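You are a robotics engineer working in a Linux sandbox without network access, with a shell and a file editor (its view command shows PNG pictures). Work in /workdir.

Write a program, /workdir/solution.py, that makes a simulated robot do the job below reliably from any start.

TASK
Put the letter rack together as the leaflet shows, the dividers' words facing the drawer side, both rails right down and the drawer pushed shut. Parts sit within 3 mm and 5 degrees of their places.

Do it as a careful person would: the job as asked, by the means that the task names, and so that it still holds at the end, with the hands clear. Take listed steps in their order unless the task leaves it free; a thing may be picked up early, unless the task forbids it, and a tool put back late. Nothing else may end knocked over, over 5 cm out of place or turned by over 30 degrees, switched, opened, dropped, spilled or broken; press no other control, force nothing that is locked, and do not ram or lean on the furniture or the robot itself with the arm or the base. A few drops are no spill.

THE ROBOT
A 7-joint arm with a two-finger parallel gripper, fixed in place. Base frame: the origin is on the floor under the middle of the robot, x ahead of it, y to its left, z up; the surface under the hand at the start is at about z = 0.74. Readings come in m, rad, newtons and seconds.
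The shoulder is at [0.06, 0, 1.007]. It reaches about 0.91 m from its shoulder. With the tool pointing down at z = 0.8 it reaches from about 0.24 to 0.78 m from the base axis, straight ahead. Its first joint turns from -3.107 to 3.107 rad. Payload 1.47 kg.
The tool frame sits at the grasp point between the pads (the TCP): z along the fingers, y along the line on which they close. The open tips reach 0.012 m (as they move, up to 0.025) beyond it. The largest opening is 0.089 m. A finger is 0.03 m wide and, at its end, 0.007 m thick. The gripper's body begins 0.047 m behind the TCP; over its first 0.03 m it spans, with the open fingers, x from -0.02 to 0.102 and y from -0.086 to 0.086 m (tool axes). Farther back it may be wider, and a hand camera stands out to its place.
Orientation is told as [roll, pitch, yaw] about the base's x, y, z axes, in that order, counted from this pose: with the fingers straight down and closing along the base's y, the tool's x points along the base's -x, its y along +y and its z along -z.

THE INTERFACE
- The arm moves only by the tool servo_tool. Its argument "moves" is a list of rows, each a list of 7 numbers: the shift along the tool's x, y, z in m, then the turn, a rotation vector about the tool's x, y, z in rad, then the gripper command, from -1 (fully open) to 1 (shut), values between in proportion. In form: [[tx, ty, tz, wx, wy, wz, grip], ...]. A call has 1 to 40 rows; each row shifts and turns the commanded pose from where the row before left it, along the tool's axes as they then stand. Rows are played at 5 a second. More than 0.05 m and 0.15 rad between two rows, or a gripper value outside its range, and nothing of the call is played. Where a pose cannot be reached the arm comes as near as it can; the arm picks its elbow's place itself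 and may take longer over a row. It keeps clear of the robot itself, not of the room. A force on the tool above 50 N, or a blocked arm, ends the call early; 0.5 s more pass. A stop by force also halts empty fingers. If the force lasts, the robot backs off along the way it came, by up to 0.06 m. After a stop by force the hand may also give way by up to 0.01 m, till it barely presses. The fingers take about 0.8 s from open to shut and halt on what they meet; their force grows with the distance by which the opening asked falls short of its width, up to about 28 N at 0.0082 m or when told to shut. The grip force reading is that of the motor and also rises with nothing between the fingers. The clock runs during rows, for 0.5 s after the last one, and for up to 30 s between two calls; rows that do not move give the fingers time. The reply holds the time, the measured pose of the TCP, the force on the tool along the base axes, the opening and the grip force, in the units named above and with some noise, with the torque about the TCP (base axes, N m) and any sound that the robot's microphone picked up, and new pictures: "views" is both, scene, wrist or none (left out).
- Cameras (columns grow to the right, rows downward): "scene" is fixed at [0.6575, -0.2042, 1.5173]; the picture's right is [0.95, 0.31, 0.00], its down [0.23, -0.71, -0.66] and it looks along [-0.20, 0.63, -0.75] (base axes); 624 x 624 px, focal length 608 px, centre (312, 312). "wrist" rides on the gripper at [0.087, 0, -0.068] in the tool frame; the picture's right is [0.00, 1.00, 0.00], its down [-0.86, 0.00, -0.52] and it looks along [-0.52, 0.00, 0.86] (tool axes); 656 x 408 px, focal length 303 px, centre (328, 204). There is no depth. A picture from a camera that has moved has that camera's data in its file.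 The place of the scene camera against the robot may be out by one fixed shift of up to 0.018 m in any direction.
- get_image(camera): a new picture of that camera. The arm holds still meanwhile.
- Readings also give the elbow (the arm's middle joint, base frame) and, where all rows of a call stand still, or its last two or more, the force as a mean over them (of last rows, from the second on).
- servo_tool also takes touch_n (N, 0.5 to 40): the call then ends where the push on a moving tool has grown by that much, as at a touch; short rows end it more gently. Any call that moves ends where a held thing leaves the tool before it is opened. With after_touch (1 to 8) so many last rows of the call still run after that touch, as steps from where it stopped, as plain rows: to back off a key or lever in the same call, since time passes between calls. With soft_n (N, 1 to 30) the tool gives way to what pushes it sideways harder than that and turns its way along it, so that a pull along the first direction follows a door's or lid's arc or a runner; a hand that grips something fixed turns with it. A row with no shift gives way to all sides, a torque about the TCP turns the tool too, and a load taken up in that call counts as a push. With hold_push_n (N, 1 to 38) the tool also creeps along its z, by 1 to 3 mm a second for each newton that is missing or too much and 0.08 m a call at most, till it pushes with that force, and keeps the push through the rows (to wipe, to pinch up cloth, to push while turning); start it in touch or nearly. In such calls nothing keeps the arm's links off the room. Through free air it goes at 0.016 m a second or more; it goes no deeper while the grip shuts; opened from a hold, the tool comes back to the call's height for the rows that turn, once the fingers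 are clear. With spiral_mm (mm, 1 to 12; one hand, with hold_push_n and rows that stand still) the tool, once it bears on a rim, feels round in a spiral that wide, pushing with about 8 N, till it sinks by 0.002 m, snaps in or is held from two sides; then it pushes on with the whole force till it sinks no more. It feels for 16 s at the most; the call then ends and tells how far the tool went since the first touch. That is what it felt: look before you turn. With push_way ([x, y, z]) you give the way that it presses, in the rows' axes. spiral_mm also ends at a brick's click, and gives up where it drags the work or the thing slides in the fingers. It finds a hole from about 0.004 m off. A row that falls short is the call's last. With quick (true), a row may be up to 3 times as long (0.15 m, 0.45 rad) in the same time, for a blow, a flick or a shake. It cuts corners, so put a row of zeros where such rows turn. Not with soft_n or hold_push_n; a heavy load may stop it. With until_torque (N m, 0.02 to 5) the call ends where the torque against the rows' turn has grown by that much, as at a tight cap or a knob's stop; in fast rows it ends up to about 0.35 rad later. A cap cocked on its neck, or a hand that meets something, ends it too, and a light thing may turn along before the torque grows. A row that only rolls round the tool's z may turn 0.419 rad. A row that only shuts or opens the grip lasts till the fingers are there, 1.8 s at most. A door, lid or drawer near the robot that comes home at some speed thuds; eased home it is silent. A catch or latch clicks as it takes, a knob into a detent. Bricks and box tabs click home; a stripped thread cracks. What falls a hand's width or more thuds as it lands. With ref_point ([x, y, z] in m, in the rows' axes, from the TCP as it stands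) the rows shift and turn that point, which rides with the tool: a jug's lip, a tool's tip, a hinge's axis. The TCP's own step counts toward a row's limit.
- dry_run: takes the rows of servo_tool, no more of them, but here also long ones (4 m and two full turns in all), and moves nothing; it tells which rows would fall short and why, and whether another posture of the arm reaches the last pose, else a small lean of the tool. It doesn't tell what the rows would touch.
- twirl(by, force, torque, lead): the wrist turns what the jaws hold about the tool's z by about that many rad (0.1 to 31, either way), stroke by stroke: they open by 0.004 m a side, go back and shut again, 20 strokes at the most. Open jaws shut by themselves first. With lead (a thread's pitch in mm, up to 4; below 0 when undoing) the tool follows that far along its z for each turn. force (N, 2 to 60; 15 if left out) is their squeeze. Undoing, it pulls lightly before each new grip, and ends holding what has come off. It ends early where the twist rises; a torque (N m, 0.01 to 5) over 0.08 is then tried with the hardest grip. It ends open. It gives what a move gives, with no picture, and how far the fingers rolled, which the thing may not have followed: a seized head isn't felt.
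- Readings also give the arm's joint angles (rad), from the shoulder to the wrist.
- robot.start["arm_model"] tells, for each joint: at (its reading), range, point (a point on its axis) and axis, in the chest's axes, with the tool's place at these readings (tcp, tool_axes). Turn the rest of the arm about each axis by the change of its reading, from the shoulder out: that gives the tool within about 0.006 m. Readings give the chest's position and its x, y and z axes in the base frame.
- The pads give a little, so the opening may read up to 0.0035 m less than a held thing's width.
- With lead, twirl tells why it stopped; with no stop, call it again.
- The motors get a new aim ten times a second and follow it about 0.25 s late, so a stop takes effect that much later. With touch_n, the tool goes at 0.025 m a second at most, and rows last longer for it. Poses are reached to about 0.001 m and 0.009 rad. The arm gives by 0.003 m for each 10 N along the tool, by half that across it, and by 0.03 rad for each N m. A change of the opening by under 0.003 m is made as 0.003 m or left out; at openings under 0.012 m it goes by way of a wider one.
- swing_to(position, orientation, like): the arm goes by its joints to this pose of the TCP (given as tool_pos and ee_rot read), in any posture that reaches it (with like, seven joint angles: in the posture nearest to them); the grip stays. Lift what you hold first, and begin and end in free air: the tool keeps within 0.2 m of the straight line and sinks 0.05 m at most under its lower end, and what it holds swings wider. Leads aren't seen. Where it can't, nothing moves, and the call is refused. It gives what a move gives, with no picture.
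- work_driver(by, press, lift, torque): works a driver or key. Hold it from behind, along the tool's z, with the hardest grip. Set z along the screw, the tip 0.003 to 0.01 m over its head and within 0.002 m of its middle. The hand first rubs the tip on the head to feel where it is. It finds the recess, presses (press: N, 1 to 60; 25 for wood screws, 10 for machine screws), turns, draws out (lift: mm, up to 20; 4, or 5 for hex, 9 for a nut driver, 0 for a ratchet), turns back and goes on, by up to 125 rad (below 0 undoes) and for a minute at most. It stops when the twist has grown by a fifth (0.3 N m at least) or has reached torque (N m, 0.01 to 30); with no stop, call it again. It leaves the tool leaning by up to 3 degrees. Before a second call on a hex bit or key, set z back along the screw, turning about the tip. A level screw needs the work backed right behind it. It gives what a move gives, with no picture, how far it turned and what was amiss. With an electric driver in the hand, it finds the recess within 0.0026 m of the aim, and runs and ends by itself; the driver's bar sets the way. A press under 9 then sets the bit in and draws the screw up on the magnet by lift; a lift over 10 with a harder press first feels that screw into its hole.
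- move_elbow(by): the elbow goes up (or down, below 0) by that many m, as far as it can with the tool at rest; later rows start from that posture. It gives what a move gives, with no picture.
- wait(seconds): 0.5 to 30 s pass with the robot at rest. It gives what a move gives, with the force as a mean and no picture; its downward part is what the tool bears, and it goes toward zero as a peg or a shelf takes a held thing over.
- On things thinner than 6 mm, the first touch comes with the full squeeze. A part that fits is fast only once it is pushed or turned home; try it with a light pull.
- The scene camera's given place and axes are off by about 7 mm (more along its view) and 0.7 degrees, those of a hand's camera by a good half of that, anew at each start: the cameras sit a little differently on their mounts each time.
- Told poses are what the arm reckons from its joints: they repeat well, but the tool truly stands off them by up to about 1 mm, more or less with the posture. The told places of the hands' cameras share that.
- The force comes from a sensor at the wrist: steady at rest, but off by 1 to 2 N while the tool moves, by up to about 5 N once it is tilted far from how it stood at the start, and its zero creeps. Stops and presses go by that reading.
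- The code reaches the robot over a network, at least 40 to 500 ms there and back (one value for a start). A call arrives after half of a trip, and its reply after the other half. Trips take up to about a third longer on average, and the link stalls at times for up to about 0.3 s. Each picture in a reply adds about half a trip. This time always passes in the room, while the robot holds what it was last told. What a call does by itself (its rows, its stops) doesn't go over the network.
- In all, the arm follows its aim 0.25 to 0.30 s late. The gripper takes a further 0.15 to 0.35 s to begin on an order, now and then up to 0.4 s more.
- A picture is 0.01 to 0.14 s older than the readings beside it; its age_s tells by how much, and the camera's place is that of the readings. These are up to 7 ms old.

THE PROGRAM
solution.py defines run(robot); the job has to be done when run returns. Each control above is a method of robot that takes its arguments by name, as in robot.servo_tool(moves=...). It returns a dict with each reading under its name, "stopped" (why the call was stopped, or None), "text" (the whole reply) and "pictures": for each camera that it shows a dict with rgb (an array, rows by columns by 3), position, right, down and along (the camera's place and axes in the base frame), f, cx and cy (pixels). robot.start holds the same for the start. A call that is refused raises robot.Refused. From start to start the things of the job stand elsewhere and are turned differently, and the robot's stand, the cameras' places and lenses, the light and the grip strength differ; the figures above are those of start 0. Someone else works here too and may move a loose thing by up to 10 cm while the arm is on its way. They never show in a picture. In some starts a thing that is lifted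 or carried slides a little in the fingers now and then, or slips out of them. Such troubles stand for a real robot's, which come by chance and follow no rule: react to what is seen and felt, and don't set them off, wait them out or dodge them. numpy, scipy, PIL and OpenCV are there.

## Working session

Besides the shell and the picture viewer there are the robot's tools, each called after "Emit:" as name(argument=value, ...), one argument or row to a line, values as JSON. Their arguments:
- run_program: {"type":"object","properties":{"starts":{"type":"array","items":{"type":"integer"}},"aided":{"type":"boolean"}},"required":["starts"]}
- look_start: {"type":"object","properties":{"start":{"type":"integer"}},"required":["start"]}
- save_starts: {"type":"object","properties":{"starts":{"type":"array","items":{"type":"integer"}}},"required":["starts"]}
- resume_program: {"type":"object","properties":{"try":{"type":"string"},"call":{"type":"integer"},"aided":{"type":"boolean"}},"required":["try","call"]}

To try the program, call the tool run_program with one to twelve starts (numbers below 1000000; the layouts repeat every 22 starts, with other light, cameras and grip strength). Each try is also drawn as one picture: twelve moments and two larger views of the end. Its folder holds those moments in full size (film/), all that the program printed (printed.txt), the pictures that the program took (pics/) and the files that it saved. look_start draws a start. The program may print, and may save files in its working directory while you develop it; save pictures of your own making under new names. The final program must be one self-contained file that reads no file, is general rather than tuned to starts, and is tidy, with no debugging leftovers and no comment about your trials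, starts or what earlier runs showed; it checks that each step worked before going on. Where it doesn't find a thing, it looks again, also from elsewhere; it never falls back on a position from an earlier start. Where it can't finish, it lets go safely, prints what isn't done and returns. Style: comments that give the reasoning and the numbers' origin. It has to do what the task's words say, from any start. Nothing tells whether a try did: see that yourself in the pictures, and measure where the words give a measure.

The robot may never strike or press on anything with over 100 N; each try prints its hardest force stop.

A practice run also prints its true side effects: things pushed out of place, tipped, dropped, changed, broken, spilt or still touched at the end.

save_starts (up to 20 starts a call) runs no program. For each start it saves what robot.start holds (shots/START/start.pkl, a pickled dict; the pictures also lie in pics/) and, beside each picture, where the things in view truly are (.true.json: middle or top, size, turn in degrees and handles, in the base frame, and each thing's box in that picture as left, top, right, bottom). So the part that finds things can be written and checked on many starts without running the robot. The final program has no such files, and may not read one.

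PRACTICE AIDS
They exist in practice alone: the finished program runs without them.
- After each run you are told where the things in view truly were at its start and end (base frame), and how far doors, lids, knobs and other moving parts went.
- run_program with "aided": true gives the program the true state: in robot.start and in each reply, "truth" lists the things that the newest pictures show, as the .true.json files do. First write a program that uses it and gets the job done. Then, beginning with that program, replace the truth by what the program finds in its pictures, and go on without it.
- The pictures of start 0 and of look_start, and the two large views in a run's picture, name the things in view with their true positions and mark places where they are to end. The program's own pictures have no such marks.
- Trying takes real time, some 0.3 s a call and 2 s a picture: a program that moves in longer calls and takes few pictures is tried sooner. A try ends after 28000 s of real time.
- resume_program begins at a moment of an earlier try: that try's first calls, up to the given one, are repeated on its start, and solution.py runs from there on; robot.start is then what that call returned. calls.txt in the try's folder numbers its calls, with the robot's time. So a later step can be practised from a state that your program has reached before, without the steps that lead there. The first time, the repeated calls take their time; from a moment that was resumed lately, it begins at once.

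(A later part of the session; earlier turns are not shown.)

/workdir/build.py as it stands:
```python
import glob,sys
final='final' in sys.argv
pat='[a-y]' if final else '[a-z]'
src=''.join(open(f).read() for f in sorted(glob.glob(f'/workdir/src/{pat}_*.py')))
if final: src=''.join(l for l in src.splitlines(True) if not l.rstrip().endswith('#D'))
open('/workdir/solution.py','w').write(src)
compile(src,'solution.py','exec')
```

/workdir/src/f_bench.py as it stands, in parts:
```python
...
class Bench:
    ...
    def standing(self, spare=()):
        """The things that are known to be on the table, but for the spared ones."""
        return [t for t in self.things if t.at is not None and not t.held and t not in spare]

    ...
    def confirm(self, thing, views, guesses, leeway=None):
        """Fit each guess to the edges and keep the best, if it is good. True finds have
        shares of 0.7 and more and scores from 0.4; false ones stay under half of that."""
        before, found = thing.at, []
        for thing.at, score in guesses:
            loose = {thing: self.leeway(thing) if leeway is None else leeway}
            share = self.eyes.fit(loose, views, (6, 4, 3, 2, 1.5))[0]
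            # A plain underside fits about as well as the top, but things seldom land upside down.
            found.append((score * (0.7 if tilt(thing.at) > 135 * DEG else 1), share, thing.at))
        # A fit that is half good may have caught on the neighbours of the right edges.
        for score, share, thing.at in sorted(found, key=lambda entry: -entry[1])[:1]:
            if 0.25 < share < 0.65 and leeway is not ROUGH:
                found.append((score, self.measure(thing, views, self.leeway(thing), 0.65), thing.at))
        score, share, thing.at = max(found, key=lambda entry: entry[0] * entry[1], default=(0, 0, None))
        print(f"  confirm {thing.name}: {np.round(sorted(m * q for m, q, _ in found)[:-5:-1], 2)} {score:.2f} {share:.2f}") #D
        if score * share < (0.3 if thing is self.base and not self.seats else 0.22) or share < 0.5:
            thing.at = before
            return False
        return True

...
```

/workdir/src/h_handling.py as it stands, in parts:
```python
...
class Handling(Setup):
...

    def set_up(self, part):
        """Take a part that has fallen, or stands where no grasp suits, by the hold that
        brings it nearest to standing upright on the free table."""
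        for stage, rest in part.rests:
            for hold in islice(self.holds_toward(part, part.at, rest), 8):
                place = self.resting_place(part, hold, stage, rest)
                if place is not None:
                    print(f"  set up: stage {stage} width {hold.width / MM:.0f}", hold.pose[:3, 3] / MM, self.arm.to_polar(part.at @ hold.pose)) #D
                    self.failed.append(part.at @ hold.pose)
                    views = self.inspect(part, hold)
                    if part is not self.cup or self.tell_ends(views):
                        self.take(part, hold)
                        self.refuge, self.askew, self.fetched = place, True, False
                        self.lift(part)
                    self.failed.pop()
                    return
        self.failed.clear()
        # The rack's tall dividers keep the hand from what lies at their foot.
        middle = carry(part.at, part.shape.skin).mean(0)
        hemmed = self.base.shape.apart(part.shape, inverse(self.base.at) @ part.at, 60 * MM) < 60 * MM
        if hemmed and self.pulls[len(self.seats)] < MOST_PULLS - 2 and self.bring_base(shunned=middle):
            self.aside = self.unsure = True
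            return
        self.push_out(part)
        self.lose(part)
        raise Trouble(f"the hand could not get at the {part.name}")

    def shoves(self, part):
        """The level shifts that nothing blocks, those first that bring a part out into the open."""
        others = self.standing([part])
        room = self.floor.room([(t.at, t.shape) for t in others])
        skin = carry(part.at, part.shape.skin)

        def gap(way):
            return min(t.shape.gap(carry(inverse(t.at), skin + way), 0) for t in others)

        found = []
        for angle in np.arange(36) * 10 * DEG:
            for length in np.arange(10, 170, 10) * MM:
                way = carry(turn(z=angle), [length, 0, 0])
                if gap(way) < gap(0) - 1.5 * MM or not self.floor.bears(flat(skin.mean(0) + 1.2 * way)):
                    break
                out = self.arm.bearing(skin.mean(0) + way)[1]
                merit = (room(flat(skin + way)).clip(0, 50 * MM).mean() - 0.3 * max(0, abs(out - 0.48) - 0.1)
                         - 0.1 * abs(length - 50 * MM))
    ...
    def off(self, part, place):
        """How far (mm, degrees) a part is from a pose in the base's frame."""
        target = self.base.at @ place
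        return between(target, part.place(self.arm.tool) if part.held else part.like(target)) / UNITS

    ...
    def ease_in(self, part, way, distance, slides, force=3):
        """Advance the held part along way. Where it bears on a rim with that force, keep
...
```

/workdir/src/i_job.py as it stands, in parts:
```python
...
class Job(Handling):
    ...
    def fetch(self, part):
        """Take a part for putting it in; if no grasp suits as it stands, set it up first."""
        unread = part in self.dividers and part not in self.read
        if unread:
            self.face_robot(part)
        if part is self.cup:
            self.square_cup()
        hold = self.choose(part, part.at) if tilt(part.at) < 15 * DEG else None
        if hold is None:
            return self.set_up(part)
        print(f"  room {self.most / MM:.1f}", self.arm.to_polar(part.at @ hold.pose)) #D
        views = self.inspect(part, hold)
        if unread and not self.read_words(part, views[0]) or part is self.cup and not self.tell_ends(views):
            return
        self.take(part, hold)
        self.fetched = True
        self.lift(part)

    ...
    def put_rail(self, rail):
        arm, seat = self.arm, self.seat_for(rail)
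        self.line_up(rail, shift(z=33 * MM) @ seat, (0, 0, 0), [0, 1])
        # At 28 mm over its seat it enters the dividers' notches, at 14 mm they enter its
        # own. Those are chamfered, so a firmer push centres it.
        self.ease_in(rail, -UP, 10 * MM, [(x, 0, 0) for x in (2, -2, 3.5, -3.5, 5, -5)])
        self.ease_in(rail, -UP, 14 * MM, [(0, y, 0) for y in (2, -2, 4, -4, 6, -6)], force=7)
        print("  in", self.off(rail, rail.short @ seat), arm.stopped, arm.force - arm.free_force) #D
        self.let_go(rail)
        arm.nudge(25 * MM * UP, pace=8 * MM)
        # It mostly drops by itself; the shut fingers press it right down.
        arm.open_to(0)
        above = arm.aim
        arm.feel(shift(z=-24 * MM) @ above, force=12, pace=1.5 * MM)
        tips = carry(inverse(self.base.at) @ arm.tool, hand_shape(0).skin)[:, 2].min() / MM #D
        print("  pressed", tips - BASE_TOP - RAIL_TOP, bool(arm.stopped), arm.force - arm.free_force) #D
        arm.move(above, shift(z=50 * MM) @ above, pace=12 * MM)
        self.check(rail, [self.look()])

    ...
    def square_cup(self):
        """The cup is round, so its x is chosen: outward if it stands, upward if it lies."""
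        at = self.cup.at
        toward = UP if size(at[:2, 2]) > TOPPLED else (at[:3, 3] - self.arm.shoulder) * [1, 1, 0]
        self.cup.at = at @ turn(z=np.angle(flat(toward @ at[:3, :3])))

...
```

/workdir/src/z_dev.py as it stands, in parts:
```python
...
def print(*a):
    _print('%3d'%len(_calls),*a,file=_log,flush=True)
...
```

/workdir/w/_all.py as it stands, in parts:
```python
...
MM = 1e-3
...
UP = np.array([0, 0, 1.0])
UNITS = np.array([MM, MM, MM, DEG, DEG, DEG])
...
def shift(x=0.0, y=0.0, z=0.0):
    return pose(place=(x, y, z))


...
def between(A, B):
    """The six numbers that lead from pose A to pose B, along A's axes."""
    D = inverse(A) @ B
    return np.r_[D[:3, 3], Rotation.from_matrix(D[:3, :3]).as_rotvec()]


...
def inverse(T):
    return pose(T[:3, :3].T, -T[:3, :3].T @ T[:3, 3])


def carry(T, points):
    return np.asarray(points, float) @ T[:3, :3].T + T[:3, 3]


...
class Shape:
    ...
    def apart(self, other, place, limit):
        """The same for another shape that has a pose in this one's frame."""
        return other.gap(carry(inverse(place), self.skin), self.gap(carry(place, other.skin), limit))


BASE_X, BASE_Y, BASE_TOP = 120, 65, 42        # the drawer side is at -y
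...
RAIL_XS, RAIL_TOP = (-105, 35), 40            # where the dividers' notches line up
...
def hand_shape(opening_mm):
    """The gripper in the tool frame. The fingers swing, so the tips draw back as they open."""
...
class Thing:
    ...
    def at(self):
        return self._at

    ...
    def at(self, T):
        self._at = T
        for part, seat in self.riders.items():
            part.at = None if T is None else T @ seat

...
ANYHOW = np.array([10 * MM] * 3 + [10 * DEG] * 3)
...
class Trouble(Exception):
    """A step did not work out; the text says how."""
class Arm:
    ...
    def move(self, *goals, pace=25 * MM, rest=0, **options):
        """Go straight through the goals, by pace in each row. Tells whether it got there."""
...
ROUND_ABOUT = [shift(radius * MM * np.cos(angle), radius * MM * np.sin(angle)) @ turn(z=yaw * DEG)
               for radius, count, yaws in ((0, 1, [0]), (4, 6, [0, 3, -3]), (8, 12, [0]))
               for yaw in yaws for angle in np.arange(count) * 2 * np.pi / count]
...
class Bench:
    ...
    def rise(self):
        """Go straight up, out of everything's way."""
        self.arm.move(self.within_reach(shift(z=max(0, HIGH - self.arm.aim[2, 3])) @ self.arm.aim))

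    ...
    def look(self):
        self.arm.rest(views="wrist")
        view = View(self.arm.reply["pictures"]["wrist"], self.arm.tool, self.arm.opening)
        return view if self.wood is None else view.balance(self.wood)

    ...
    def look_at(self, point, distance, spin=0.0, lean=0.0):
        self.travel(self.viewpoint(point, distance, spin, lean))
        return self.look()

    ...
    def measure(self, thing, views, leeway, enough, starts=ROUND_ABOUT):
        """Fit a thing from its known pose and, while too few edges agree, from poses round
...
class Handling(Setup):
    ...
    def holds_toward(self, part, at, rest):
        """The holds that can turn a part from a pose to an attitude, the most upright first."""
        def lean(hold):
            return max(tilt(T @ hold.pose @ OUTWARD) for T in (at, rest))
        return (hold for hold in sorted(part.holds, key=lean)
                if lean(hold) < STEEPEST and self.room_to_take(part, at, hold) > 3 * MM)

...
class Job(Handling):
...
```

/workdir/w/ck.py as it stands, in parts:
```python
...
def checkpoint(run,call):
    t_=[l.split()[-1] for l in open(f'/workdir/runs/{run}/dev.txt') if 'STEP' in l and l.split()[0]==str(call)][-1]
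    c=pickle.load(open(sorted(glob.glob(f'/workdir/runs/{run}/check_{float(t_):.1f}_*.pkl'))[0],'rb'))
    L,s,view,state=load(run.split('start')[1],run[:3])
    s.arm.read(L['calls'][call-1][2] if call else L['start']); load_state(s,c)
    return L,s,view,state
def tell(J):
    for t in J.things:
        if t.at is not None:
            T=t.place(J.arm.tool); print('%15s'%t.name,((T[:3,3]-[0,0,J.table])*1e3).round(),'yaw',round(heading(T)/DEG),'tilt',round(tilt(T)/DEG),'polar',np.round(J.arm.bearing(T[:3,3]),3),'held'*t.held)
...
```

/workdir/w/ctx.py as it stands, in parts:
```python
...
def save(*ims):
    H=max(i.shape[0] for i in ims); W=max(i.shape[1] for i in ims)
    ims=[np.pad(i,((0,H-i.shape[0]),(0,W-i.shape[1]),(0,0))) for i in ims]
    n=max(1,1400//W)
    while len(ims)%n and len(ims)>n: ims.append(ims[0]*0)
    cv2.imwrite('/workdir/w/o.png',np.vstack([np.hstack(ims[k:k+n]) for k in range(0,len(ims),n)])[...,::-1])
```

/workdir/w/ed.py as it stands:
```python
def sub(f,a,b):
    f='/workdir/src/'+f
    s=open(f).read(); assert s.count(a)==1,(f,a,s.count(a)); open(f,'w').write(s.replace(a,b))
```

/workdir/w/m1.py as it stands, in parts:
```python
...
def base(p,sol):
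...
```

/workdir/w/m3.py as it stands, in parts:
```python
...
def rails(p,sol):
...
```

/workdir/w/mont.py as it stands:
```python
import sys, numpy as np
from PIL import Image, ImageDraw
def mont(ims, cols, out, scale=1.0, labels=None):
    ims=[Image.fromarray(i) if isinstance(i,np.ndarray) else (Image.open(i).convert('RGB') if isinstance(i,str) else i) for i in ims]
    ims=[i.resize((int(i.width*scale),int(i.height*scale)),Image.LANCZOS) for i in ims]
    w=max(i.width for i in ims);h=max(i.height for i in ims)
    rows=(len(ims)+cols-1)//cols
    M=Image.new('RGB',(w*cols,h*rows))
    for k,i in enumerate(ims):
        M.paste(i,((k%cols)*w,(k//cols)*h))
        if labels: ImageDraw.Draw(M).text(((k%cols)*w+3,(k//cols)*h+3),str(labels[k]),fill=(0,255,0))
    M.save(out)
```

```bash
cd /workdir/w; cat lib.py | head -60; cat > t50.py <<'E'
from ck import *
L,J,view,state=checkpoint('040_start134',695)
tell(J)
cs=[c for c in range(674,685) if L['calls'][c-1][2].get('pictures')]
print(cs)
ims=[]
for c in cs:
    v=view(c); ims.append(np.uint8(v.raw))
save(*ims)
E
python t50.py
```

```text
import sys,glob,time
src=''.join(open(f).read() for f in sorted(glob.glob('/workdir/src/[a-y]_*.py')))
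exec(compile(src,'/workdir/w/_all.py','exec')); open('/workdir/w/_all.py','w').write(src)
import pickle
from mont import mont
DOWN=pose(np.diag([-1.,1,-1]))
def toolpose(r): return pose(Rotation.from_euler('xyz',r['ee_rot']).as_matrix(),r['tool_pos'])@DOWN
def tpose(t): return shift(*t['centre'][:2],t['foot_top_z'][0])@turn(z=t['yaw']*DEG)
def overlay(eyes,view,things,scale=1,crop=False):
    im=np.clip(view.rgb*[160,125,90],0,255).astype(np.uint8); im=cv2.resize(im,None,fx=scale,fy=scale,interpolation=cv2.INTER_CUBIC); allp=[]
    for t in things:
        idx,n,miss,c=eyes.match(view,t,list(set(things+eyes.things)),1.5)
        px=eyes.project(view,carry(t.place(view.tool),t.shape.points[idx]))[0]; allp+=list(px)
        for p,m,k in zip(px,miss,c):
            col=(0,255,0) if abs(m)<.7 and k>.05 else ((255,0,0) if k>.05 else (255,0,255))
            cv2.circle(im,tuple(((p+.5)*scale-.5).round().astype(int)),int(scale>=3),col,-1)
    if crop and allp:
        lo=np.maximum((np.min(allp,0)-12)*scale,0).astype(int); hi=((np.max(allp,0)+12)*scale).astype(int); im=im[lo[1]:hi[1],lo[0]:hi[0]]
    return im
           base [465. 308.   2.] yaw 65 tilt 0 polar [0.65  0.509] 
   blue divider [410. 296.  32.] yaw 65 tilt 0 polar [0.703 0.458] 
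  green divider [437. 283.  32.] yaw 65 tilt 0 polar [0.645 0.471] 
 yellow divider [464. 270.  32.] yaw 65 tilt 0 polar [0.59  0.486] 
    red divider [491. 258.  32.] yaw 65 tilt 0 polar [0.539 0.502] 
     first rail [729. 180.  21.] yaw 28 tilt 96 polar [0.263 0.692] 
    second rail [716. 231.   8.] yaw 31 tilt 1 polar [0.339 0.696] 
         drawer [747. 104.   7.] yaw -59 tilt 0 polar [0.151 0.695] 
        pen cup [854. 168.   7.] yaw 1 tilt 0 polar [0.209 0.811] 
   divider tray [387. 526.   0.] yaw -49 tilt 0 polar [1.015 0.619] 
  fittings tray [765. 180.   2.] yaw 121 tilt 0 polar [0.249 0.728] 
[678, 681, 684]
```

View /workdir/w/o.png

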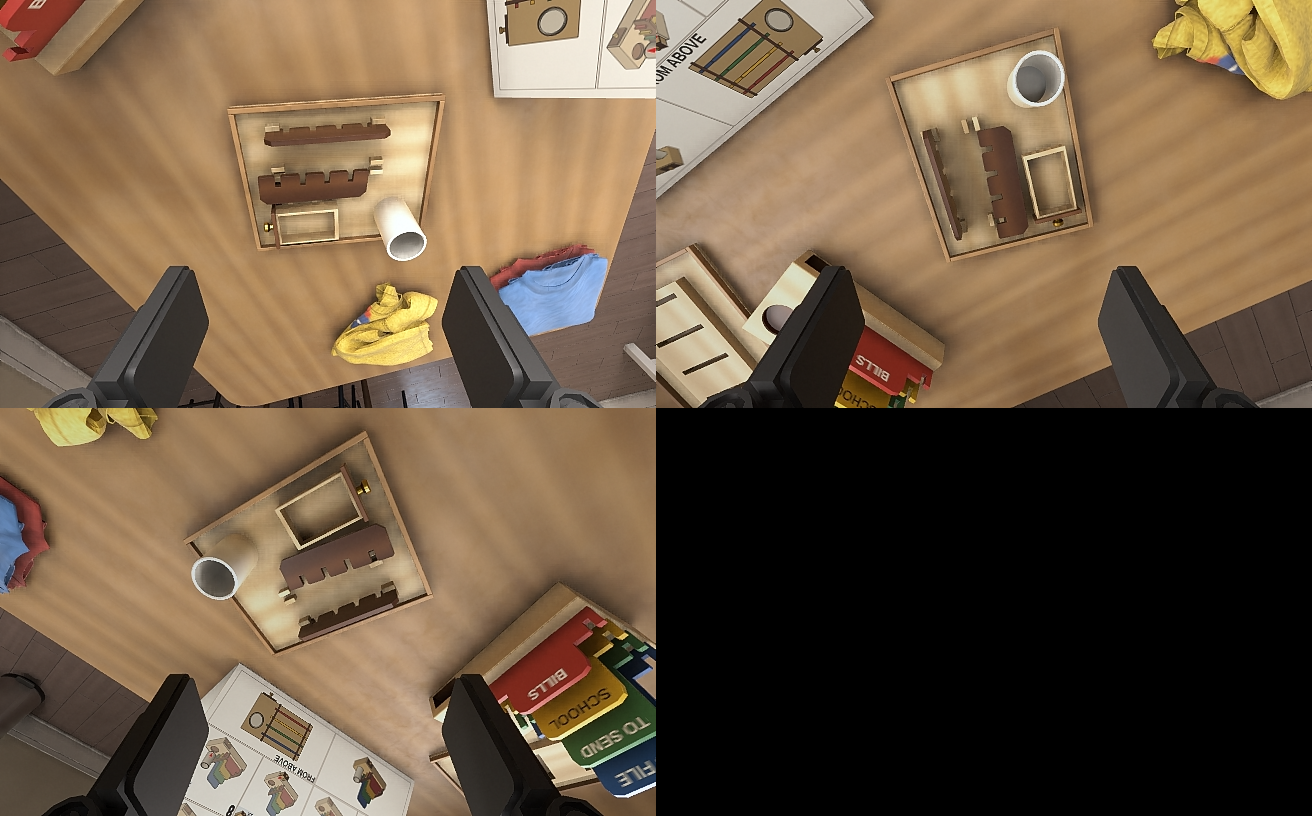

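```bash
cd /workdir/w; cat > t51.py <<'E'
from ck import *
L,J,view,state=checkpoint('040_start134',695)
r=J.rails[0]
def n():
    return [(s,len(list(J.holds_toward(r,r.at,rest)))) for s,rest in r.rests]
print(n())
for rem in ([J.drawer],[J.rails[1]],[J.drawer,J.rails[1]],[J.drawer,J.rails[1],J.cup]):
    k=[t.at for t in rem]
    for t in rem: t.at=None
    t0=time.time(); print([t.name for t in rem],n(),time.time()-t0)
    for t,a in zip(rem,k): t.at=a
E
python t51.py; cd ..; sed -n '/^21[0-9] /p;/^2[23][0-9] /p;/^24[0-9] /p' runs/040_start127/dev.txt | cut -c1-200; grep -h "pressed" runs/03[6-9]*/dev.txt runs/040*/dev.txt | awk '{printf "%.1f/%s ", $3,$4}'
```

```text
[(0, 0), (1, 0), (1, 0), (2, 0), (2, 0)]
['drawer'] [(0, 0), (1, 3), (1, 0), (2, 4), (2, 0)] 0.17850017547607422
['second rail'] [(0, 0), (1, 0), (1, 0), (2, 0), (2, 0)] 0.1719377040863037
['drawer', 'second rail'] [(0, 0), (1, 3), (1, 0), (2, 4), (2, 0)] 0.19149565696716309
['drawer', 'second rail', 'pen cup'] [(0, 0), (1, 3), (1, 0), (2, 4), (2, 0)] 0.18589091300964355
210     measure first rail 0.81 (1: 0.81) [ 0.245  0.135  0.566 -0.213  0.141 -0.047]
212   took first rail: opening 6.1 [ 0.06 -0.23 -0.49] [-0.61   0.197 -0.353  0.165 -0.017  0.019]
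213 STEP put_rail first rail t 503.1
216     sight 0.85 sag 0.0
216     measure base 0.90 (1: 0.90) [ 0.662 -1.558  1.412 -0.074  0.164 -0.026]
218     sight 0.86 sag 0.0
218     measure base 0.93 (1: 0.93) [ 0.171 -0.163  1.952 -0.125  0.241 -0.077]
222   in [ 0.602 -0.478  4.559 -0.156  0.703  0.278] None [-0.65  1.48  4.95]
226   pressed 13.187003630471224 True [-0.35 -0.02  1.45]
228     measure base 0.88 (1: 0.88) [-0.057  0.272  1.619 -0.085  0.067  0.059]
228   CHECK first rail 0.85 [1.614 0.458 0.6   0.159 0.631 0.468]
228 STEP fetch second rail t 540.1
228   room 3.0 [ 0.407  0.694  0.795 -0.024 -0.012  0.417]
234     measure second rail 0.83 (1: 0.83) [ 0.204 -0.023  0.98   0.952  0.111 -0.124]
237     measure second rail 0.86 (1: 0.86) [ 0.035  0.311  0.561 -0.065 -0.098  0.145]
239   took second rail: opening 6.1 [-0.09 -0.46 -0.5 ] [ 0.146 -0.459  0.235  0.366  0.05  -0.198]
240 STEP put_rail second rail t 562.7
243     sight 0.71 sag 0.0
243     measure base 0.79 (1: 0.79) [-0.326  0.283  1.664  0.058  0.209 -0.029]
245     sight 0.88 sag 0.0
245     measure base 0.74 (1: 0.74) [-0.009  0.069  1.438  0.049  0.175 -0.081]
-0.5/True -0.1/False -2.2/False -0.7/False 0.4/True 0.7/True 0.2/False 0.2/True -0.6/False -0.7/True 0.1/False 0.6/True -0.1/False 0.5/False -0.6/False -0.3/False -0.1/True 0.1/False -0.6/False -0.3/False -1.4/False -0.7/False -0.7/False -0.2/False -0.6/False -0.5/False 0.4/False 0.9/False -0.3/False 0.4/True 13.2/True 0.6/False -0.2/False -0.1/False 0.2/False 0.8/False 0.3/True 0.4/True -0.9/False -0.1/True 0.4/False 1.4/True -0.2/False 0.4/False -0.9/False -0.6/False 
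```

```bash
cd /workdir; grep -h "confirm" runs/03[5-9]*/dev.txt runs/040*/dev.txt | awk '{s=$(NF-1); q=$NF; n=$3; if ($3!="base:"&&$3!="drawer:") n=$4; if (s*q<0.3 && q>0.55) print n, s, q}' | sort | uniq -c | sort -k2,2 -k4,4n | head -70; sed -n '/^4[3-9][0-9] /p;/^5[0-9][0-9] /p' runs/040_start127/dev.txt | cut -c1-160 | head -70
```

```text
      1 base: 0.41 0.60
      1 base: 0.41 0.63
      1 base: 0.37 0.73
      1 base: 0.32 0.84
      1 base: 0.30 0.85
      1 divider: 0.45 0.62
      1 divider: 0.39 0.67
      1 divider: 0.33 0.75
      2 divider: 0.27 0.75
      2 divider: 0.26 0.79
      1 divider: 0.32 0.80
      1 divider: 0.33 0.80
      1 divider: 0.27 0.81
      1 divider: 0.33 0.85
      1 drawer: 0.40 0.70
      1 rail: 0.24 0.57
      1 rail: 0.22 0.87
      1 rail: 0.21 0.88
      1 rail: 0.24 0.88
432     measure base 0.72 (1: 0.72) [-0.106 -0.923  1.593  0.059  0.135  0.403]
432   CHECK drawer 0.92 [-0.49   0.184 -0.079  0.174 -0.003 -0.039]
432 STEP fetch pen cup t 995.3
432   room 5.0 [ 0.286  0.793  0.812  0.    -0.35  -0.   ]
437     measure pen cup 0.88 (1: 0.88) [-1.203  0.218  0.734 -0.047  0.026  0.671]
440     measure pen cup 0.92 (1: 0.92) [ 0.298  0.727  1.301 -0.088  0.     0.867]
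440     cup end 1 facing 0.90 rim 0.551
440     cup end 1 facing 0.98 rim 0.873
442   took pen cup: opening 48.1 [-0.36 -0.3  -0.59] [-0.341 -0.482 -0.12  -0.117 -0.001 -0.117]
443 STEP put_cup pen cup t 1018.2
446     measure pen cup 0.85 (7: 0.85) [ 0.052 -0.001  0.733  0.397  0.072  0.003]
446     sight 0.85 sag 0.0
446     measure base 0.91 (1: 0.91) [ 0.821  0.593  1.959  0.024 -0.285 -0.006]
448     measure pen cup 0.89 (7: 0.89) [ 0.056 -0.007  0.266  0.023  0.071  0.047]
448     sight 0.89 sag 0.0
448     measure base 0.88 (1: 0.88) [-1.017  0.135  2.235 -0.004  0.094 -0.172]
454   in [ 0.341  0.278  0.72   0.23   0.144 -0.013] True [-0.24  0.03  1.9 ]
457     measure base 0.90 (1: 0.90) [ 0.502 -0.619  1.284  0.039 -0.257  0.146]
457   CHECK pen cup 0.94 [-0.116  0.094  1.095  0.021 -0.073  0.   ]
457 STEP check_all t 1070.0
465     measure base 0.76 (1: 0.76) [ 0.325 -0.211  0.689  0.03  -0.002 -0.155]
465   CHECK blue divider 0.83 [-0.132  0.271  0.06  -0.061 -0.083 -0.221]
465     measure base 0.76 (1: 0.76) [ 0.029 -0.021  0.752  0.064 -0.017  0.002]
465   CHECK green divider 0.85 [-0.046  0.064  0.299 -0.087  0.118 -0.094]
465     measure base 0.75 (1: 0.75) [-0.02   0.157  0.612  0.042 -0.047 -0.068]
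465   CHECK yellow divider 0.85 [ 0.133 -0.598  1.012 -0.033  0.167  0.146]
465     measure base 0.75 (1: 0.75) [ 0.023 -0.034  0.615  0.055 -0.055  0.011]
465   CHECK red divider 0.88 [ 0.123 -0.186  0.789  0.143  0.231 -0.006]
465     measure base 0.84 (1: 0.84) [ 0.007 -0.078  0.696  0.037 -0.007  0.045]
465   CHECK first rail 0.17 [-0.721  0.572  0.052 -0.042  0.043 -0.376]
465   LOSE first rail  [523.529 221.949  42.735]
465 Mishap: the first rail is not in its place
467 STEP find first rail t 1088.1
471   UNWIND [ 2.475 -0.34  -1.714  1.765 -0.344  1.34  -1.41 ] [ 0.449  0.583  1.027  0.     0.    -0.003]
479   confirm first rail: [0.21 0.2  0.15 0.11] 0.24 0.88
497     measure first rail 0.47 (39: 0.47) [-0.112 -0.023 -0.003 -0.02   0.004  0.016]
497   confirm first rail: [0.1  0.09 0.07 0.07] 0.47 0.22
507     measure first rail 0.57 (39: 0.57) [ 1.627  0.287  0.353  0.889 -0.395  0.483]
507   confirm first rail: [0.14 0.13 0.1  0.09] 0.24 0.57
507 Mishap: the first rail is not to be seen
509 STEP find first rail t 1214.7
519   confirm first rail: [0.19 0.13 0.11 0.1 ] 0.22 0.87
537     measure first rail 0.50 (39: 0.50) [-0.229  0.056  0.085  0.02   0.145 -0.025]
537   confirm first rail: [0.09 0.08 0.07 0.06] 0.49 0.18
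547     measure first rail 0.48 (39: 0.48) [-0.022  0.322 -0.048 -0.163  0.013 -0.459]
547   confirm first rail: [0.1  0.09 0.09 0.07] 0.22 0.44
547 Mishap: the first rail is not to be seen
549 STEP find first rail t 1336.6
559   confirm first rail: [0.19 0.11 0.1  0.09] 0.21 0.88
577     measure first rail 0.45 (39: 0.45) [ 0.656 -0.095  0.178 -0.085  0.225  0.061]
577   confirm first rail: [0.12 0.07 0.07 0.07] 0.48 0.24
587     measure first rail 0.40 (39: 0.40) [ 2.565 -2.033  1.55  -1.541 -0.228 -0.374]
587   confirm first rail: [0.1  0.1  0.09 0.08] 0.25 0.40
587 Mishap: the first rail is not to be seen
590 Not done: not seen in place: first rail
590 real 1589 cpu 239 sim 1461 unfinished
```

```bash
cd /workdir; grep -H "confirm" runs/0[2-4]*/dev.txt | grep -v "/03[234]_" | awk '{s=$(NF-1); q=$NF; b=($0~/confirm base/); old=(s*q>=(b?0.3:0.22) && q>=0.5); new=(s*q*q>=(b?0.21:0.15) && q>=0.5); if (old!=new) print old,new,$0}' | cut -c1-140 | head -40
```

```text
0 1 runs/020_start22/dev.txt: 28   confirm base: [0.75 0.38 0.25] 0.98
0 1 runs/020_start24/dev.txt: 24   confirm base: [0.71 0.32] 0.88
0 1 runs/020_start24/dev.txt: 47   confirm base: [0.73 0.32] 0.88
0 1 runs/020_start24/dev.txt: 57   confirm base: [0.73 0.31] 0.90
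0 1 runs/020_start25/dev.txt: 30   confirm base: [0.69 0.28] 0.89
1 0 runs/022_start32/dev.txt: 13   confirm red divider: [0.26 0.26] 0.47 0.56
1 0 runs/023_start78/dev.txt: 13   confirm red divider: [0.23 0.23] 0.38 0.60
1 0 runs/027_start23/dev.txt:121   confirm pen cup: [0.26 0.23 0.18 0.17] 0.51 0.51
0 1 runs/030_start107/dev.txt: 58   confirm base: [0.3  0.18 0.15 0.09] 0.36 0.83
1 0 runs/030_start107/dev.txt:176   confirm second rail: [0.22 0.22 0.22 0.19] 0.39 0.57
0 1 runs/031_start107/dev.txt: 58   confirm base: [0.28 0.17 0.15 0.11] 0.34 0.82
0 1 runs/040_start124/dev.txt: 19   confirm base: [0.25 0.12] 0.30 0.85
0 1 runs/040_start124/dev.txt: 19   confirm blue divider: [0.2  0.07] 0.27 0.75
0 1 runs/040_start124/dev.txt: 19   confirm blue divider: [0.2  0.07] 0.27 0.75
0 1 runs/040_start127/dev.txt:479   confirm first rail: [0.21 0.2  0.15 0.11] 0.24 0.88
0 1 runs/040_start127/dev.txt:519   confirm first rail: [0.19 0.13 0.11 0.1 ] 0.22 0.87
0 1 runs/040_start127/dev.txt:559   confirm first rail: [0.19 0.11 0.1  0.09] 0.21 0.88
0 1 runs/040_start130/dev.txt: 19   confirm blue divider: [0.21] 0.26 0.79
0 1 runs/040_start130/dev.txt: 19   confirm blue divider: [0.21] 0.26 0.79
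0 1 runs/040_start130/dev.txt: 29   confirm blue divider: [ 0.22 -0.01 -0.01 -0.01] 0.27 0.81
0 1 runs/040_start135/dev.txt: 19   confirm base: [0.27 0.16] 0.32 0.84
```

```bash
cd /workdir; cp -r src src_ctx11; cd w; cat ed.py; cat > e1.py <<'E'
from ed import sub
sub('f_bench.py','''        """Fit each guess to the edges and keep the best, if it is good. True finds have
        shares of 0.7 and more and scores from 0.4; false ones stay under half of that."""''',
'''        """Fit each guess to the edges and keep the best, if it is good. True finds have shares of
        0.7 and more and, unless half hidden, scores from 0.4; false ones stay under half of that."""''')
sub('f_bench.py','''        if score * share < (0.3 if thing is self.base and not self.seats else 0.22) or share < 0.5:''',
'''        if score * share ** 2 < (0.21 if thing is self.base and not self.seats else 0.15) or share < 0.5:''')
sub('i_job.py','''        self.ease_in(rail, -UP, 14 * MM, [(0, y, 0) for y in (2, -2, 4, -4, 6, -6)], force=7)
''','''        left = self.off(rail, rail.short @ seat)[2] * MM
        self.ease_in(rail, -UP, left, [(0, y, 0) for y in (2, -2, 4, -4, 6, -6)], force=7)
''')
sub('i_job.py','''        tips = carry(inverse(self.base.at) @ arm.tool, hand_shape(0).skin)[:, 2].min() / MM #D
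        print("  pressed", tips - BASE_TOP - RAIL_TOP, bool(arm.stopped), arm.force - arm.free_force) #D
        arm.move(above, shift(z=50 * MM) @ above, pace=12 * MM)
''','''        high = carry(inverse(self.base.at @ seat) @ arm.tool, hand_shape(0).skin)[:, 2].min() - RAIL_TOP * MM
        print("  pressed", high / MM, bool(arm.stopped), arm.force - arm.free_force) #D
        arm.move(above, shift(z=50 * MM) @ above, pace=12 * MM)
        # A picture from above hardly shows the height, but the fingers have just felt it.
        if high > 3 * MM:
            rail.at = self.base.at @ shift(z=high) @ seat
            raise Trouble(f"the {rail.name} does not go right down")
''')
sub('i_job.py','''        if part is self.cup:
            self.square_cup()
        hold =''','''        self.square_cup()
        hold =''')
sub('h_handling.py','''    def set_up(self, part):
        """Take a part that has fallen, or stands where no grasp suits, by the hold that
        brings it nearest to standing upright on the free table."""
''','''    def take_anyhow(self, part):
        """Take a part by the hold that brings it nearest to standing upright on the free
        table. Tells whether there was such a hold."""
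''')
sub('h_handling.py','''                    self.failed.pop()
                    return
        self.failed.clear()
''','''                    self.failed.pop()
                    return True
        return False

    def hindrances(self, part):
        """The loose parts that keep the hand from a part: the nearest are thought away,
        one after the other, until there is a hold."""
        def gap(other):
            return part.shape.apart(other.shape, inverse(part.at) @ other.at, 0.1)

        loose = [other for other in self.standing([part, *self.seats, *self.waiting]) if other in self.parts]
        places = {other: other.at for other in sorted(loose, key=gap)}
        gone, free = [], False
        for other in places:
            if not free:
                other.at = None
                gone.insert(0, other)
                free = any(any(self.holds_toward(part, part.at, rest)) for _, rest in part.rests)
        for other in gone:
            other.at = places[other]
        return gone * free

    def set_up(self, part):
        """Get at a part that has fallen, or stands where no grasp suits."""
        if self.take_anyhow(part):
            return
        self.failed.clear()
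        if any(map(self.take_anyhow, self.hindrances(part))):
            return
''')
E
python e1.py; cd ..; grep -H -A12 "set up: stage 1" runs/03[5-9]*/dev.txt runs/040*/dev.txt | grep "set up\|set down\|LOSE\|found\|Mishap" | cut -c6-170 | head -100
```

```text
def sub(f,a,b):
    f='/workdir/src/'+f
    s=open(f).read(); assert s.count(a)==1,(f,a,s.count(a)); open(f,'w').write(s.replace(a,b))
035_start108/dev.txt: 22   set up: stage 1 width 48 [11.753  0.    15.817] [ 0.305  0.777  0.78  -0.559 -0.359  2.142]
035_start108/dev.txt- 33   set down at [0.603 0.058 0.763] 89.99999999999999 [ 0.083  0.537  0.775 -0.549  0.381  0.965]
035_start108/dev.txt- 38   set down [ 1.748 -0.684  0.136  0.309  0.122  0.   ] [0.12 0.2  0.99]
040_start134/dev.txt:197   set up: stage 1 width 28 [65.91  25.623 26.   ] [ 0.172  0.414  0.776  0.561 -0.661  0.149]
040_start134/dev.txt-208   set down at [0.586 0.07  0.829] 119.26119856255052 [ 0.229  0.495  0.874 -0.902  0.115  0.776]
040_start134/dev.txt-214   set down [ 0.975 -0.016 -0.833  0.055  0.083 -0.131] [ 0.09 -0.01  1.04]
040_start134/dev.txt-227   LOSE green divider  [585.291  68.422  90.352]
040_start134/dev.txt:237   set up: stage 1 width 28 [-65.91   25.623  26.   ] [ 0.404  0.569  0.767 -0.76   0.216 -1.842]
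040_start134/dev.txt-250   set down at [0.578 0.113 0.829] 119.26119856255052 [ 0.117  0.496  0.874  0.903  0.119 -0.772]
040_start134/dev.txt-256   set down [-1.648  0.695 -0.657 -0.1   -0.052 -0.139] [-0.2   0.03  1.02]
040_start134/dev.txt:311   set up: stage 1 width 28 [65.91  25.623 26.   ] [ 0.07   0.43   0.767  0.54  -0.56   0.757]
040_start134/dev.txt-322   set down at [0.578 0.032 0.829] 119.26119856255052 [ 0.175  0.5    0.873 -0.828  0.368  0.483]
040_start134/dev.txt-328   set down [ 3.975 -0.647 -2.012 -0.392 -0.111  0.157] [ 0.15 -0.26  0.53]
040_start134/dev.txt:341   set up: stage 1 width 6 [87.366 -0.    11.664] [0.137 0.484 0.902 0.003 0.018 2.299]
040_start134/dev.txt-351   set down at [ 0.562 -0.008  0.829] 119.26119856255052 [ 0.086  0.513  0.899  0.007 -0.002  1.31 ]
040_start134/dev.txt-356   set down [ 1.562  0.814 -0.722 -0.083 -0.035  0.047] [ 0.14 -0.09  0.58]
040_start134/dev.txt:408   set up: stage 1 width 28 [-65.91  -25.623  26.   ] [-0.07   0.524  0.767  0.323 -0.72   0.417]
040_start134/dev.txt-419 Mishap: the green divider did not come up (stopped in row 5: the held thing left the tool; the commanded pose is now the measured one)
040_start134/dev.txt-420   LOSE green divider held [652.939 -38.368  21.93 ]
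040_start134/dev.txt-432   found green divider [ -1.362  -0.326 -19.62 ] 2.309861981494743 89.71014614333343
040_start134/dev.txt:475   set up: stage 1 width 28 [-65.91  -25.623  26.   ] [-0.165  0.537  0.768  0.726 -0.295  1.241]
040_start134/dev.txt-486   set down at [ 0.628 -0.043  0.829] 119.26119856255052 [ 0.022  0.543  0.874 -0.876  0.241  0.634]
040_start134/dev.txt-492   set down [-1.671 -0.224  0.017  0.018  0.205  0.214] [-0.11 -0.1   0.48]
040_start134/dev.txt-505   LOSE green divider  [620.841 -49.657  94.016]
040_start134/dev.txt:515   set up: stage 1 width 28 [-61.922  26.396  26.   ] [-0.13   0.556  0.767 -0.298  0.538  0.512]
040_start134/dev.txt-526   set down at [ 0.587 -0.058  0.829] 119.26119856255052 [-0.002  0.51   0.87  -0.503 -0.919  0.098]
040_start134/dev.txt-532   set down [-0.902 -1.199  0.541 -0.207 -0.03  -0.176] [ 0.06 -0.07  0.89]
```

```bash
cd /workdir; awk '$1>=150 && $1<=600' runs/040_start134/dev.txt | grep -v "measure \(base\|first\|second\|drawer\|pen\|fitt\|yellow\|red\)\|confirm" | cut -c1-170
```

```text
155     measure green divider 0.84 (7: 0.57) [ 3.91  -3.47   0.557  0.078 -0.138  0.529]
155 STEP fetch green divider t 390.6
155   room 4.8 [ 0.994  0.694  0.861  0.001  0.001 -1.846]
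159     measure green divider 0.85 (1: 0.85) [ 1.625 -0.189  0.257 -0.097 -0.168  0.006]
163     measure green divider 0.89 (1: 0.89) [-0.168 -0.161  0.437 -0.077 -0.017 -0.038]
163   words 0.367 seen 1.00 side -1.0
165   took green divider: opening 6.0 [ 0.07 -0.03 -0.17] [ 0.298 -0.517  0.5   -0.267  0.054  0.037]
166 STEP put_divider green divider t 413.3
169     sight 0.58 sag 0.0
170 Mishap: the green divider was stopped on its way down
172 STEP set_down green divider t 448.8
172   set down at [0.545 0.085 0.738] 0.0 [ 0.175  0.492  0.852 -0.01  -0.003  0.163]
174 Mishap: the hand was stopped on its way (stopped in row 16: the held thing left the tool; the commanded pose is now the measured one)
175   LOSE green divider held [545.077  85.414  45.598]
176 STEP find green divider t 463.1
186   found green divider [-12.83    5.603 -42.893] 2.704499477552469 66.47840901706772
186 STEP review t 481.7
197     measure green divider 0.91 (1: 0.91) [-0.058 -1.346 -0.395  0.173  0.096 -0.286]
197 STEP fetch green divider t 512.3
197   set up: stage 1 width 28 [65.91  25.623 26.   ] [ 0.172  0.414  0.776  0.561 -0.661  0.149]
202     measure green divider 0.94 (1: 0.94) [ 0.23  -0.205  0.573  0.492  0.001  0.084]
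205     measure green divider 0.96 (1: 0.96) [ 0.05   0.454 -0.173  0.054  0.031  0.06 ]
207   took green divider: opening 28.1 [ 0.22  0.28 -0.03] [-0.593  0.686  0.221 -0.349 -0.238  0.072]
208 STEP set_down green divider t 546.2
208   set down at [0.586 0.07  0.829] 119.26119856255052 [ 0.229  0.495  0.874 -0.902  0.115  0.776]
211     measure green divider 0.94 (1: 0.94) [ 0.277 -0.436  0.555 -0.265  0.362 -0.109]
214   set down [ 0.975 -0.016 -0.833  0.055  0.083 -0.131] [ 0.09 -0.01  1.04]
216 STEP review t 566.0
227     measure green divider 0.03 (39: 0.03) [-0.672 -1.959  0.3   -0.847  0.495 -0.014]
227   LOSE green divider  [585.291  68.422  90.352]
227 STEP find green divider t 585.6
237   found green divider [ 32.318  93.372 -86.701] 3.6506704541477975 89.78753185760652
237 STEP fetch green divider t 611.9
237   set up: stage 1 width 28 [-65.91   25.623  26.   ] [ 0.404  0.569  0.767 -0.76   0.216 -1.842]
242     measure green divider 0.93 (1: 0.93) [ 1.221 -0.403  0.093 -0.14  -0.373  0.485]
247     measure green divider 0.95 (1: 0.95) [-0.238  0.286  0.122 -0.318  0.059 -0.188]
249   took green divider: opening 28.1 [0.42 1.02 2.05] [ 0.517 -0.58  -0.547  0.178 -0.339 -0.146]
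250 STEP set_down green divider t 656.9
250   set down at [0.578 0.113 0.829] 119.26119856255052 [ 0.117  0.496  0.874  0.903  0.119 -0.772]
253     measure green divider 0.93 (1: 0.93) [ 0.77   0.686  0.336  0.385 -0.633 -0.74 ]
256   set down [-1.648  0.695 -0.657 -0.1   -0.052 -0.139] [-0.2   0.03  1.02]
258 STEP review t 686.8
269     measure green divider 0.93 (1: 0.93) [-1.472  0.441 -0.43   0.144  0.142  0.078]
269 STEP fetch green divider t 705.9
269   set up: stage 0 width 6 [-20.454   0.    105.796] [ 0.105  0.442  0.796  0.618 -0.917  0.592]
274     measure green divider 0.95 (1: 0.95) [-0.979 -0.797 -0.087 -0.284 -0.028 -0.075]
277     measure green divider 0.96 (1: 0.96) [ 0.271 -0.228  0.275 -0.011 -0.104  0.028]
279   took green divider: opening 6.0 [ 0.26  0.21 -0.08] [ 0.331  0.422  0.976  0.091  0.151 -0.301]
280 STEP set_down green divider t 737.1
280   set down at [0.545 0.085 0.738] 0.0 [ 0.204  0.505  0.843 -0.728  0.648  0.843]
285   set down [-0.752  0.816  0.96   0.224 -0.187  0.126] [-0.46 -0.03  0.7 ]
288   took green divider: opening 6.0 [0.31 0.15 0.22] [ 0.558 -0.226 -0.58   0.115  0.057  0.   ]
290 STEP review t 764.7
301     measure green divider 0.11 (39: 0.11) [-1.741 -3.046 -0.114 -1.266 -0.014  0.404]
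301   LOSE green divider  [543.739  88.642  -0.132]
301 STEP find green divider t 785.0
311   found green divider [  8.639 -27.726   3.047] 2.9150809578553094 89.60241169918538
311 STEP fetch green divider t 811.8
311   set up: stage 1 width 28 [65.91  25.623 26.   ] [ 0.07   0.43   0.767  0.54  -0.56   0.757]
316     measure green divider 0.94 (1: 0.94) [-0.098  1.183  0.399  0.416 -0.297 -0.717]
319     measure green divider 0.96 (1: 0.96) [ 0.405  0.307 -0.248  0.014  0.106  0.198]
321   took green divider: opening 28.1 [0.14 0.11 0.31] [ 0.454  0.286  0.254  0.159  0.017 -0.112]
322 STEP set_down green divider t 851.2
322   set down at [0.578 0.032 0.829] 119.26119856255052 [ 0.175  0.5    0.873 -0.828  0.368  0.483]
325     measure green divider 0.94 (3: 0.47) [ 0.596 -4.295  0.036  0.023 -0.016  4.387]
328   set down [ 3.975 -0.647 -2.012 -0.392 -0.111  0.157] [ 0.15 -0.26  0.53]
330 STEP review t 876.9
341     measure green divider 0.94 (1: 0.94) [ 0.919  0.857 -2.428  0.347  0.174  0.597]
341 STEP fetch green divider t 895.5
341   set up: stage 1 width 6 [87.366 -0.    11.664] [0.137 0.484 0.902 0.003 0.018 2.299]
345     measure green divider 0.95 (1: 0.95) [-0.326 -0.065  0.767 -0.119  0.172 -0.603]
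348     measure green divider 0.96 (1: 0.96) [ 0.119 -0.475  0.175 -0.074  0.015  0.042]
350   took green divider: opening 6.0 [0.28 0.13 0.19] [-0.15   1.275  0.817 -0.049 -0.303 -0.197]
351 STEP set_down green divider t 919.8
351   set down at [ 0.562 -0.008  0.829] 119.26119856255052 [ 0.086  0.513  0.899  0.007 -0.002  1.31 ]
356   set down [ 1.562  0.814 -0.722 -0.083 -0.035  0.047] [ 0.14 -0.09  0.58]
359   took green divider: opening 6.0 [0.1  0.08 0.07] [0.775 0.371 0.19  0.115 0.    0.   ]
361 STEP review t 938.4
372     measure green divider 0.93 (1: 0.93) [ 1.041 -0.742 -1.794 -0.035  0.032 -0.48 ]
372 STEP fetch green divider t 957.7
372   set up: stage 0 width 6 [86.454 -0.    37.796] [ 0.128  0.518  0.888 -1.056  0.323  1.267]
377     measure green divider 0.94 (1: 0.94) [-0.703  0.113  0.776  0.306  0.121  0.193]
380     measure green divider 0.95 (1: 0.95) [ 0.183 -0.338 -0.008 -0.058 -0.031 -0.024]
382   took green divider: opening 6.0 [0.43 0.01 0.24] [ 0.212 -0.541  0.551 -0.184  0.035 -0.153]
383 STEP set_down green divider t 984.6
383   set down at [0.57  0.01  0.738] 0.0 [-0.101  0.446  0.776  0.701 -0.682  0.799]
385 Mishap: the hand was stopped on its way (stopped in row 4: the held thing left the tool; the commanded pose is now the measured one)
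386   LOSE green divider held [560.576  -7.367 171.322]
387 STEP find green divider t 991.9
397   found green divider [  92.775  -30.619 -167.881] 3.4410871957377687 89.84020817788544
397 STEP review t 1010.1
408     measure green divider 0.95 (1: 0.95) [-0.121 -0.21  -0.692  0.006  0.02  -0.128]
408 STEP fetch green divider t 1040.1
408   set up: stage 1 width 28 [-65.91  -25.623  26.   ] [-0.07   0.524  0.767  0.323 -0.72   0.417]
413     measure green divider 0.95 (1: 0.95) [-0.446 -0.318  0.809 -0.169  0.198  0.02 ]
416     measure green divider 0.96 (1: 0.96) [-0.313 -0.539 -0.276 -0.036 -0.134  0.279]
418   took green divider: opening 28.1 [0.29 0.16 0.08] [ 0.01  -0.231  0.601  0.379 -0.012  0.079]
419 Mishap: the green divider did not come up (stopped in row 5: the held thing left the tool; the commanded pose is now the measured one)
420   LOSE green divider held [652.939 -38.368  21.93 ]
421 STEP find green divider t 1076.3
432   found green divider [ -1.362  -0.326 -19.62 ] 2.309861981494743 89.71014614333343
432 STEP review t 1100.3
443     measure green divider 0.96 (1: 0.96) [-0.566  1.316 -0.911  0.083 -0.093 -0.064]
443 STEP fetch green divider t 1131.2
443   set up: stage 2 width 80 [-0.    12.931 -7.   ] [-0.077  0.597  0.754  0.003  0.003 -1.148]
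448     measure green divider 0.97 (1: 0.97) [-0.286 -0.112  1.182  0.037 -0.102 -0.137]
451     measure green divider 0.98 (1: 0.98) [ 0.364  0.714 -0.269  0.231  0.196  0.29 ]
453   took green divider: opening 80.1 [ 0.35 -0.07 -0.04] [ 0.316 -0.236 -0.008 -0.151  0.053 -0.005]
454 STEP set_down green divider t 1161.8
454   set down at [ 0.644 -0.043  0.741] 89.99999999999999 [-0.079  0.592  0.754 -0.    -0.001 -0.444]
459   set down [-0.528  1.616 -0.959  0.118 -0.344  0.23 ] [0.19 0.07 0.66]
462   took green divider: opening 80.1 [0.   0.73 2.24] [ 0.799 -0.218 -1.406  0.229  0.057  0.   ]
464 STEP review t 1180.1
475     measure green divider 0.94 (1: 0.94) [ 0.168  4.398 -1.446  2.075  0.494  0.122]
475 STEP fetch green divider t 1199.7
475   set up: stage 1 width 28 [-65.91  -25.623  26.   ] [-0.165  0.537  0.768  0.726 -0.295  1.241]
480     measure green divider 0.96 (1: 0.96) [ 1.3    1.762 -0.541  2.596 -0.243 -0.676]
483     measure green divider 0.97 (1: 0.97) [-0.718 -0.412  0.38  -0.169  0.289  0.153]
485   took green divider: opening 28.1 [-0.53  0.14  1.77] [ 0.289 -0.309 -0.051  0.185 -0.179 -0.262]
486 STEP set_down green divider t 1233.1
486   set down at [ 0.628 -0.043  0.829] 119.26119856255052 [ 0.022  0.543  0.874 -0.876  0.241  0.634]
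489     measure green divider 0.95 (1: 0.95) [-1.239 -0.382 -0.281 -0.059  0.573  0.319]
492   set down [-1.671 -0.224  0.017  0.018  0.205  0.214] [-0.11 -0.1   0.48]
494 STEP review t 1259.8
505     measure green divider 0.17 (39: 0.06) [-2.753 10.205 -1.054 -1.126  1.574  2.708]
505   LOSE green divider  [620.841 -49.657  94.016]
505 STEP find green divider t 1279.3
515   found green divider [-57.29  -69.769 -90.974] 3.042773763481721 89.79303842359353
515 STEP fetch green divider t 1307.4
515   set up: stage 1 width 28 [-61.922  26.396  26.   ] [-0.13   0.556  0.767 -0.298  0.538  0.512]
520     measure green divider 0.96 (1: 0.96) [-1.2    1.158 -0.535  0.176  0.143 -0.281]
523     measure green divider 0.97 (1: 0.97) [ 0.297 -0.074  0.392  0.072 -0.105  0.02 ]
525   took green divider: opening 28.1 [ 0.3  -0.05  0.34] [-0.062  0.096  0.101 -0.13   0.088 -0.258]
526 STEP set_down green divider t 1345.2
526   set down at [ 0.587 -0.058  0.829] 119.26119856255052 [-0.002  0.51   0.87  -0.503 -0.919  0.098]
529     measure green divider 0.90 (1: 0.90) [ 0.903  0.283  0.561 -0.083 -0.076 -0.165]
532   set down [-0.902 -1.199  0.541 -0.207 -0.03  -0.176] [ 0.06 -0.07  0.89]
534 STEP review t 1365.3
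545     measure green divider 0.83 (1: 0.83) [-0.903 -0.605 -1.171  0.033  0.17  -0.162]
545 STEP fetch green divider t 1385.0
545   set up: stage 0 width 6 [86.454 -0.    37.796] [ 0.03   0.54   0.887 -1.085  0.216  1.37 ]
550     measure green divider 0.93 (1: 0.93) [-0.438 -0.657  1.23   0.229  0.311  0.185]
553     measure green divider 0.95 (1: 0.95) [ 0.323 -0.246  0.093  0.001 -0.02  -0.034]
555   took green divider: opening 6.0 [0.25 0.28 0.14] [ 0.087 -0.132  0.21   0.096 -0.258  0.145]
556 STEP set_down green divider t 1413.1
556   set down at [ 0.595 -0.015  0.738] 0.0 [-0.149  0.474  0.776  0.729 -0.644  0.847]
561   set down [0.201 1.265 1.916 0.161 0.065 0.076] [-0.15 -0.04  1.54]
564   took green divider: opening 6.0 [0.18 0.09 0.03] [-0.026  0.064  0.11  -0.115  0.115  0.001]
566 STEP review t 1442.5
577     measure green divider 0.94 (1: 0.94) [-0.284  1.15   1.304  0.031  0.073 -0.085]
577 STEP fetch green divider t 1463.9
577   room 4.0 [-0.03   0.535  0.854 -0.002 -0.005 -2.415]
581     measure green divider 0.95 (1: 0.95) [ 1.217 -0.531  0.415 -0.255 -0.372 -0.219]
585     measure green divider 0.96 (1: 0.96) [-0.101 -0.069  0.061 -0.005  0.013 -0.   ]
585   words 0.285 seen 1.00 side -1.0
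587   took green divider: opening 6.0 [-0.13  0.07  0.06] [ 0.248 -0.305  0.881  0.004  0.181  0.085]
588 STEP put_divider green divider t 1488.2
591     sight 0.93 sag 0.0
593     sight 0.93 sag 0.0
597   down [ 0.534 -0.152  1.084  0.111 -0.157 -0.132] True [-0.01 -0.02  0.56]
599   at the end [-0.124  0.52   0.728  0.242  0.359 -0.303] True [-0.61 -1.32 -0.44]
600   in [ 1.387 -0.585  2.281  0.042  0.03  -0.145] 1.0438488363914145 False [-4.71 -6.62  9.66]
```

```bash
cd /workdir; cat w/drill_drop.py; cat > w/drill.py <<'E'
_wd=Job.withdraw
class _Stop(BaseException): pass
def _w2(s,distance=60*MM):
    part=s.dividers[1]
    known=part.at.copy()
    def rep(tag):
        v=s.look(); part.at=known.copy(); q=s.measure(part,[v],ANYHOW/3,0.7,ROUND_ABOUT[:1]); print('DRILL',tag,'%.2f'%q,between(known,part.at)/UNITS,s.arm.force); part.at=known.copy()
    rep('released')
    start=s.arm.aim
    for k in (1,2,3):
        s.arm.move(start@shift(z=-0.02*k),pace=10*MM); rep('back %d'%k)
    s.rise(); 
    v=s.look_at(part.at[:3,3],0.35); print('DRILL end',s.measure(part,[v],ANYHOW/3,0.7,ROUND_ABOUT[:1]))
    s.finished=True
Job.withdraw=_w2
E
python build.py
```

```text
_seed=int(os.getcwd().split('start')[-1].split('_')[0])
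_rng=np.random.default_rng(_seed)
_names=['blue divider','green divider','yellow divider','red divider','first rail','second rail','drawer','pen cup']
_todo={_names[k]:_rng.uniform(0.05,1) for k in _rng.choice(8,3,replace=False)}
print('DRILL',_todo)
_travel=Job.travel
def _tr(self,goal):
    p=self.load
    if p and p.name in _todo and not self.askew and (self.arm.robot.start['t']==0 or 0):
        path=self.route(goal); k=max(1,int(_todo.pop(p.name)*len(path)))
        self.arm.feel(*path[:k],force=8,pace=35*MM)
        self.arm.open_to(self.width+5*MM); self.arm.open_to(0)
        print('DROP',p.name,k,len(path),(p.place(self.arm.tool)[:3,3]-[0,0,self.table])/MM)
        raise Trouble('the held thing left the tool')
    _travel(self,goal)
Job.travel=_tr
```

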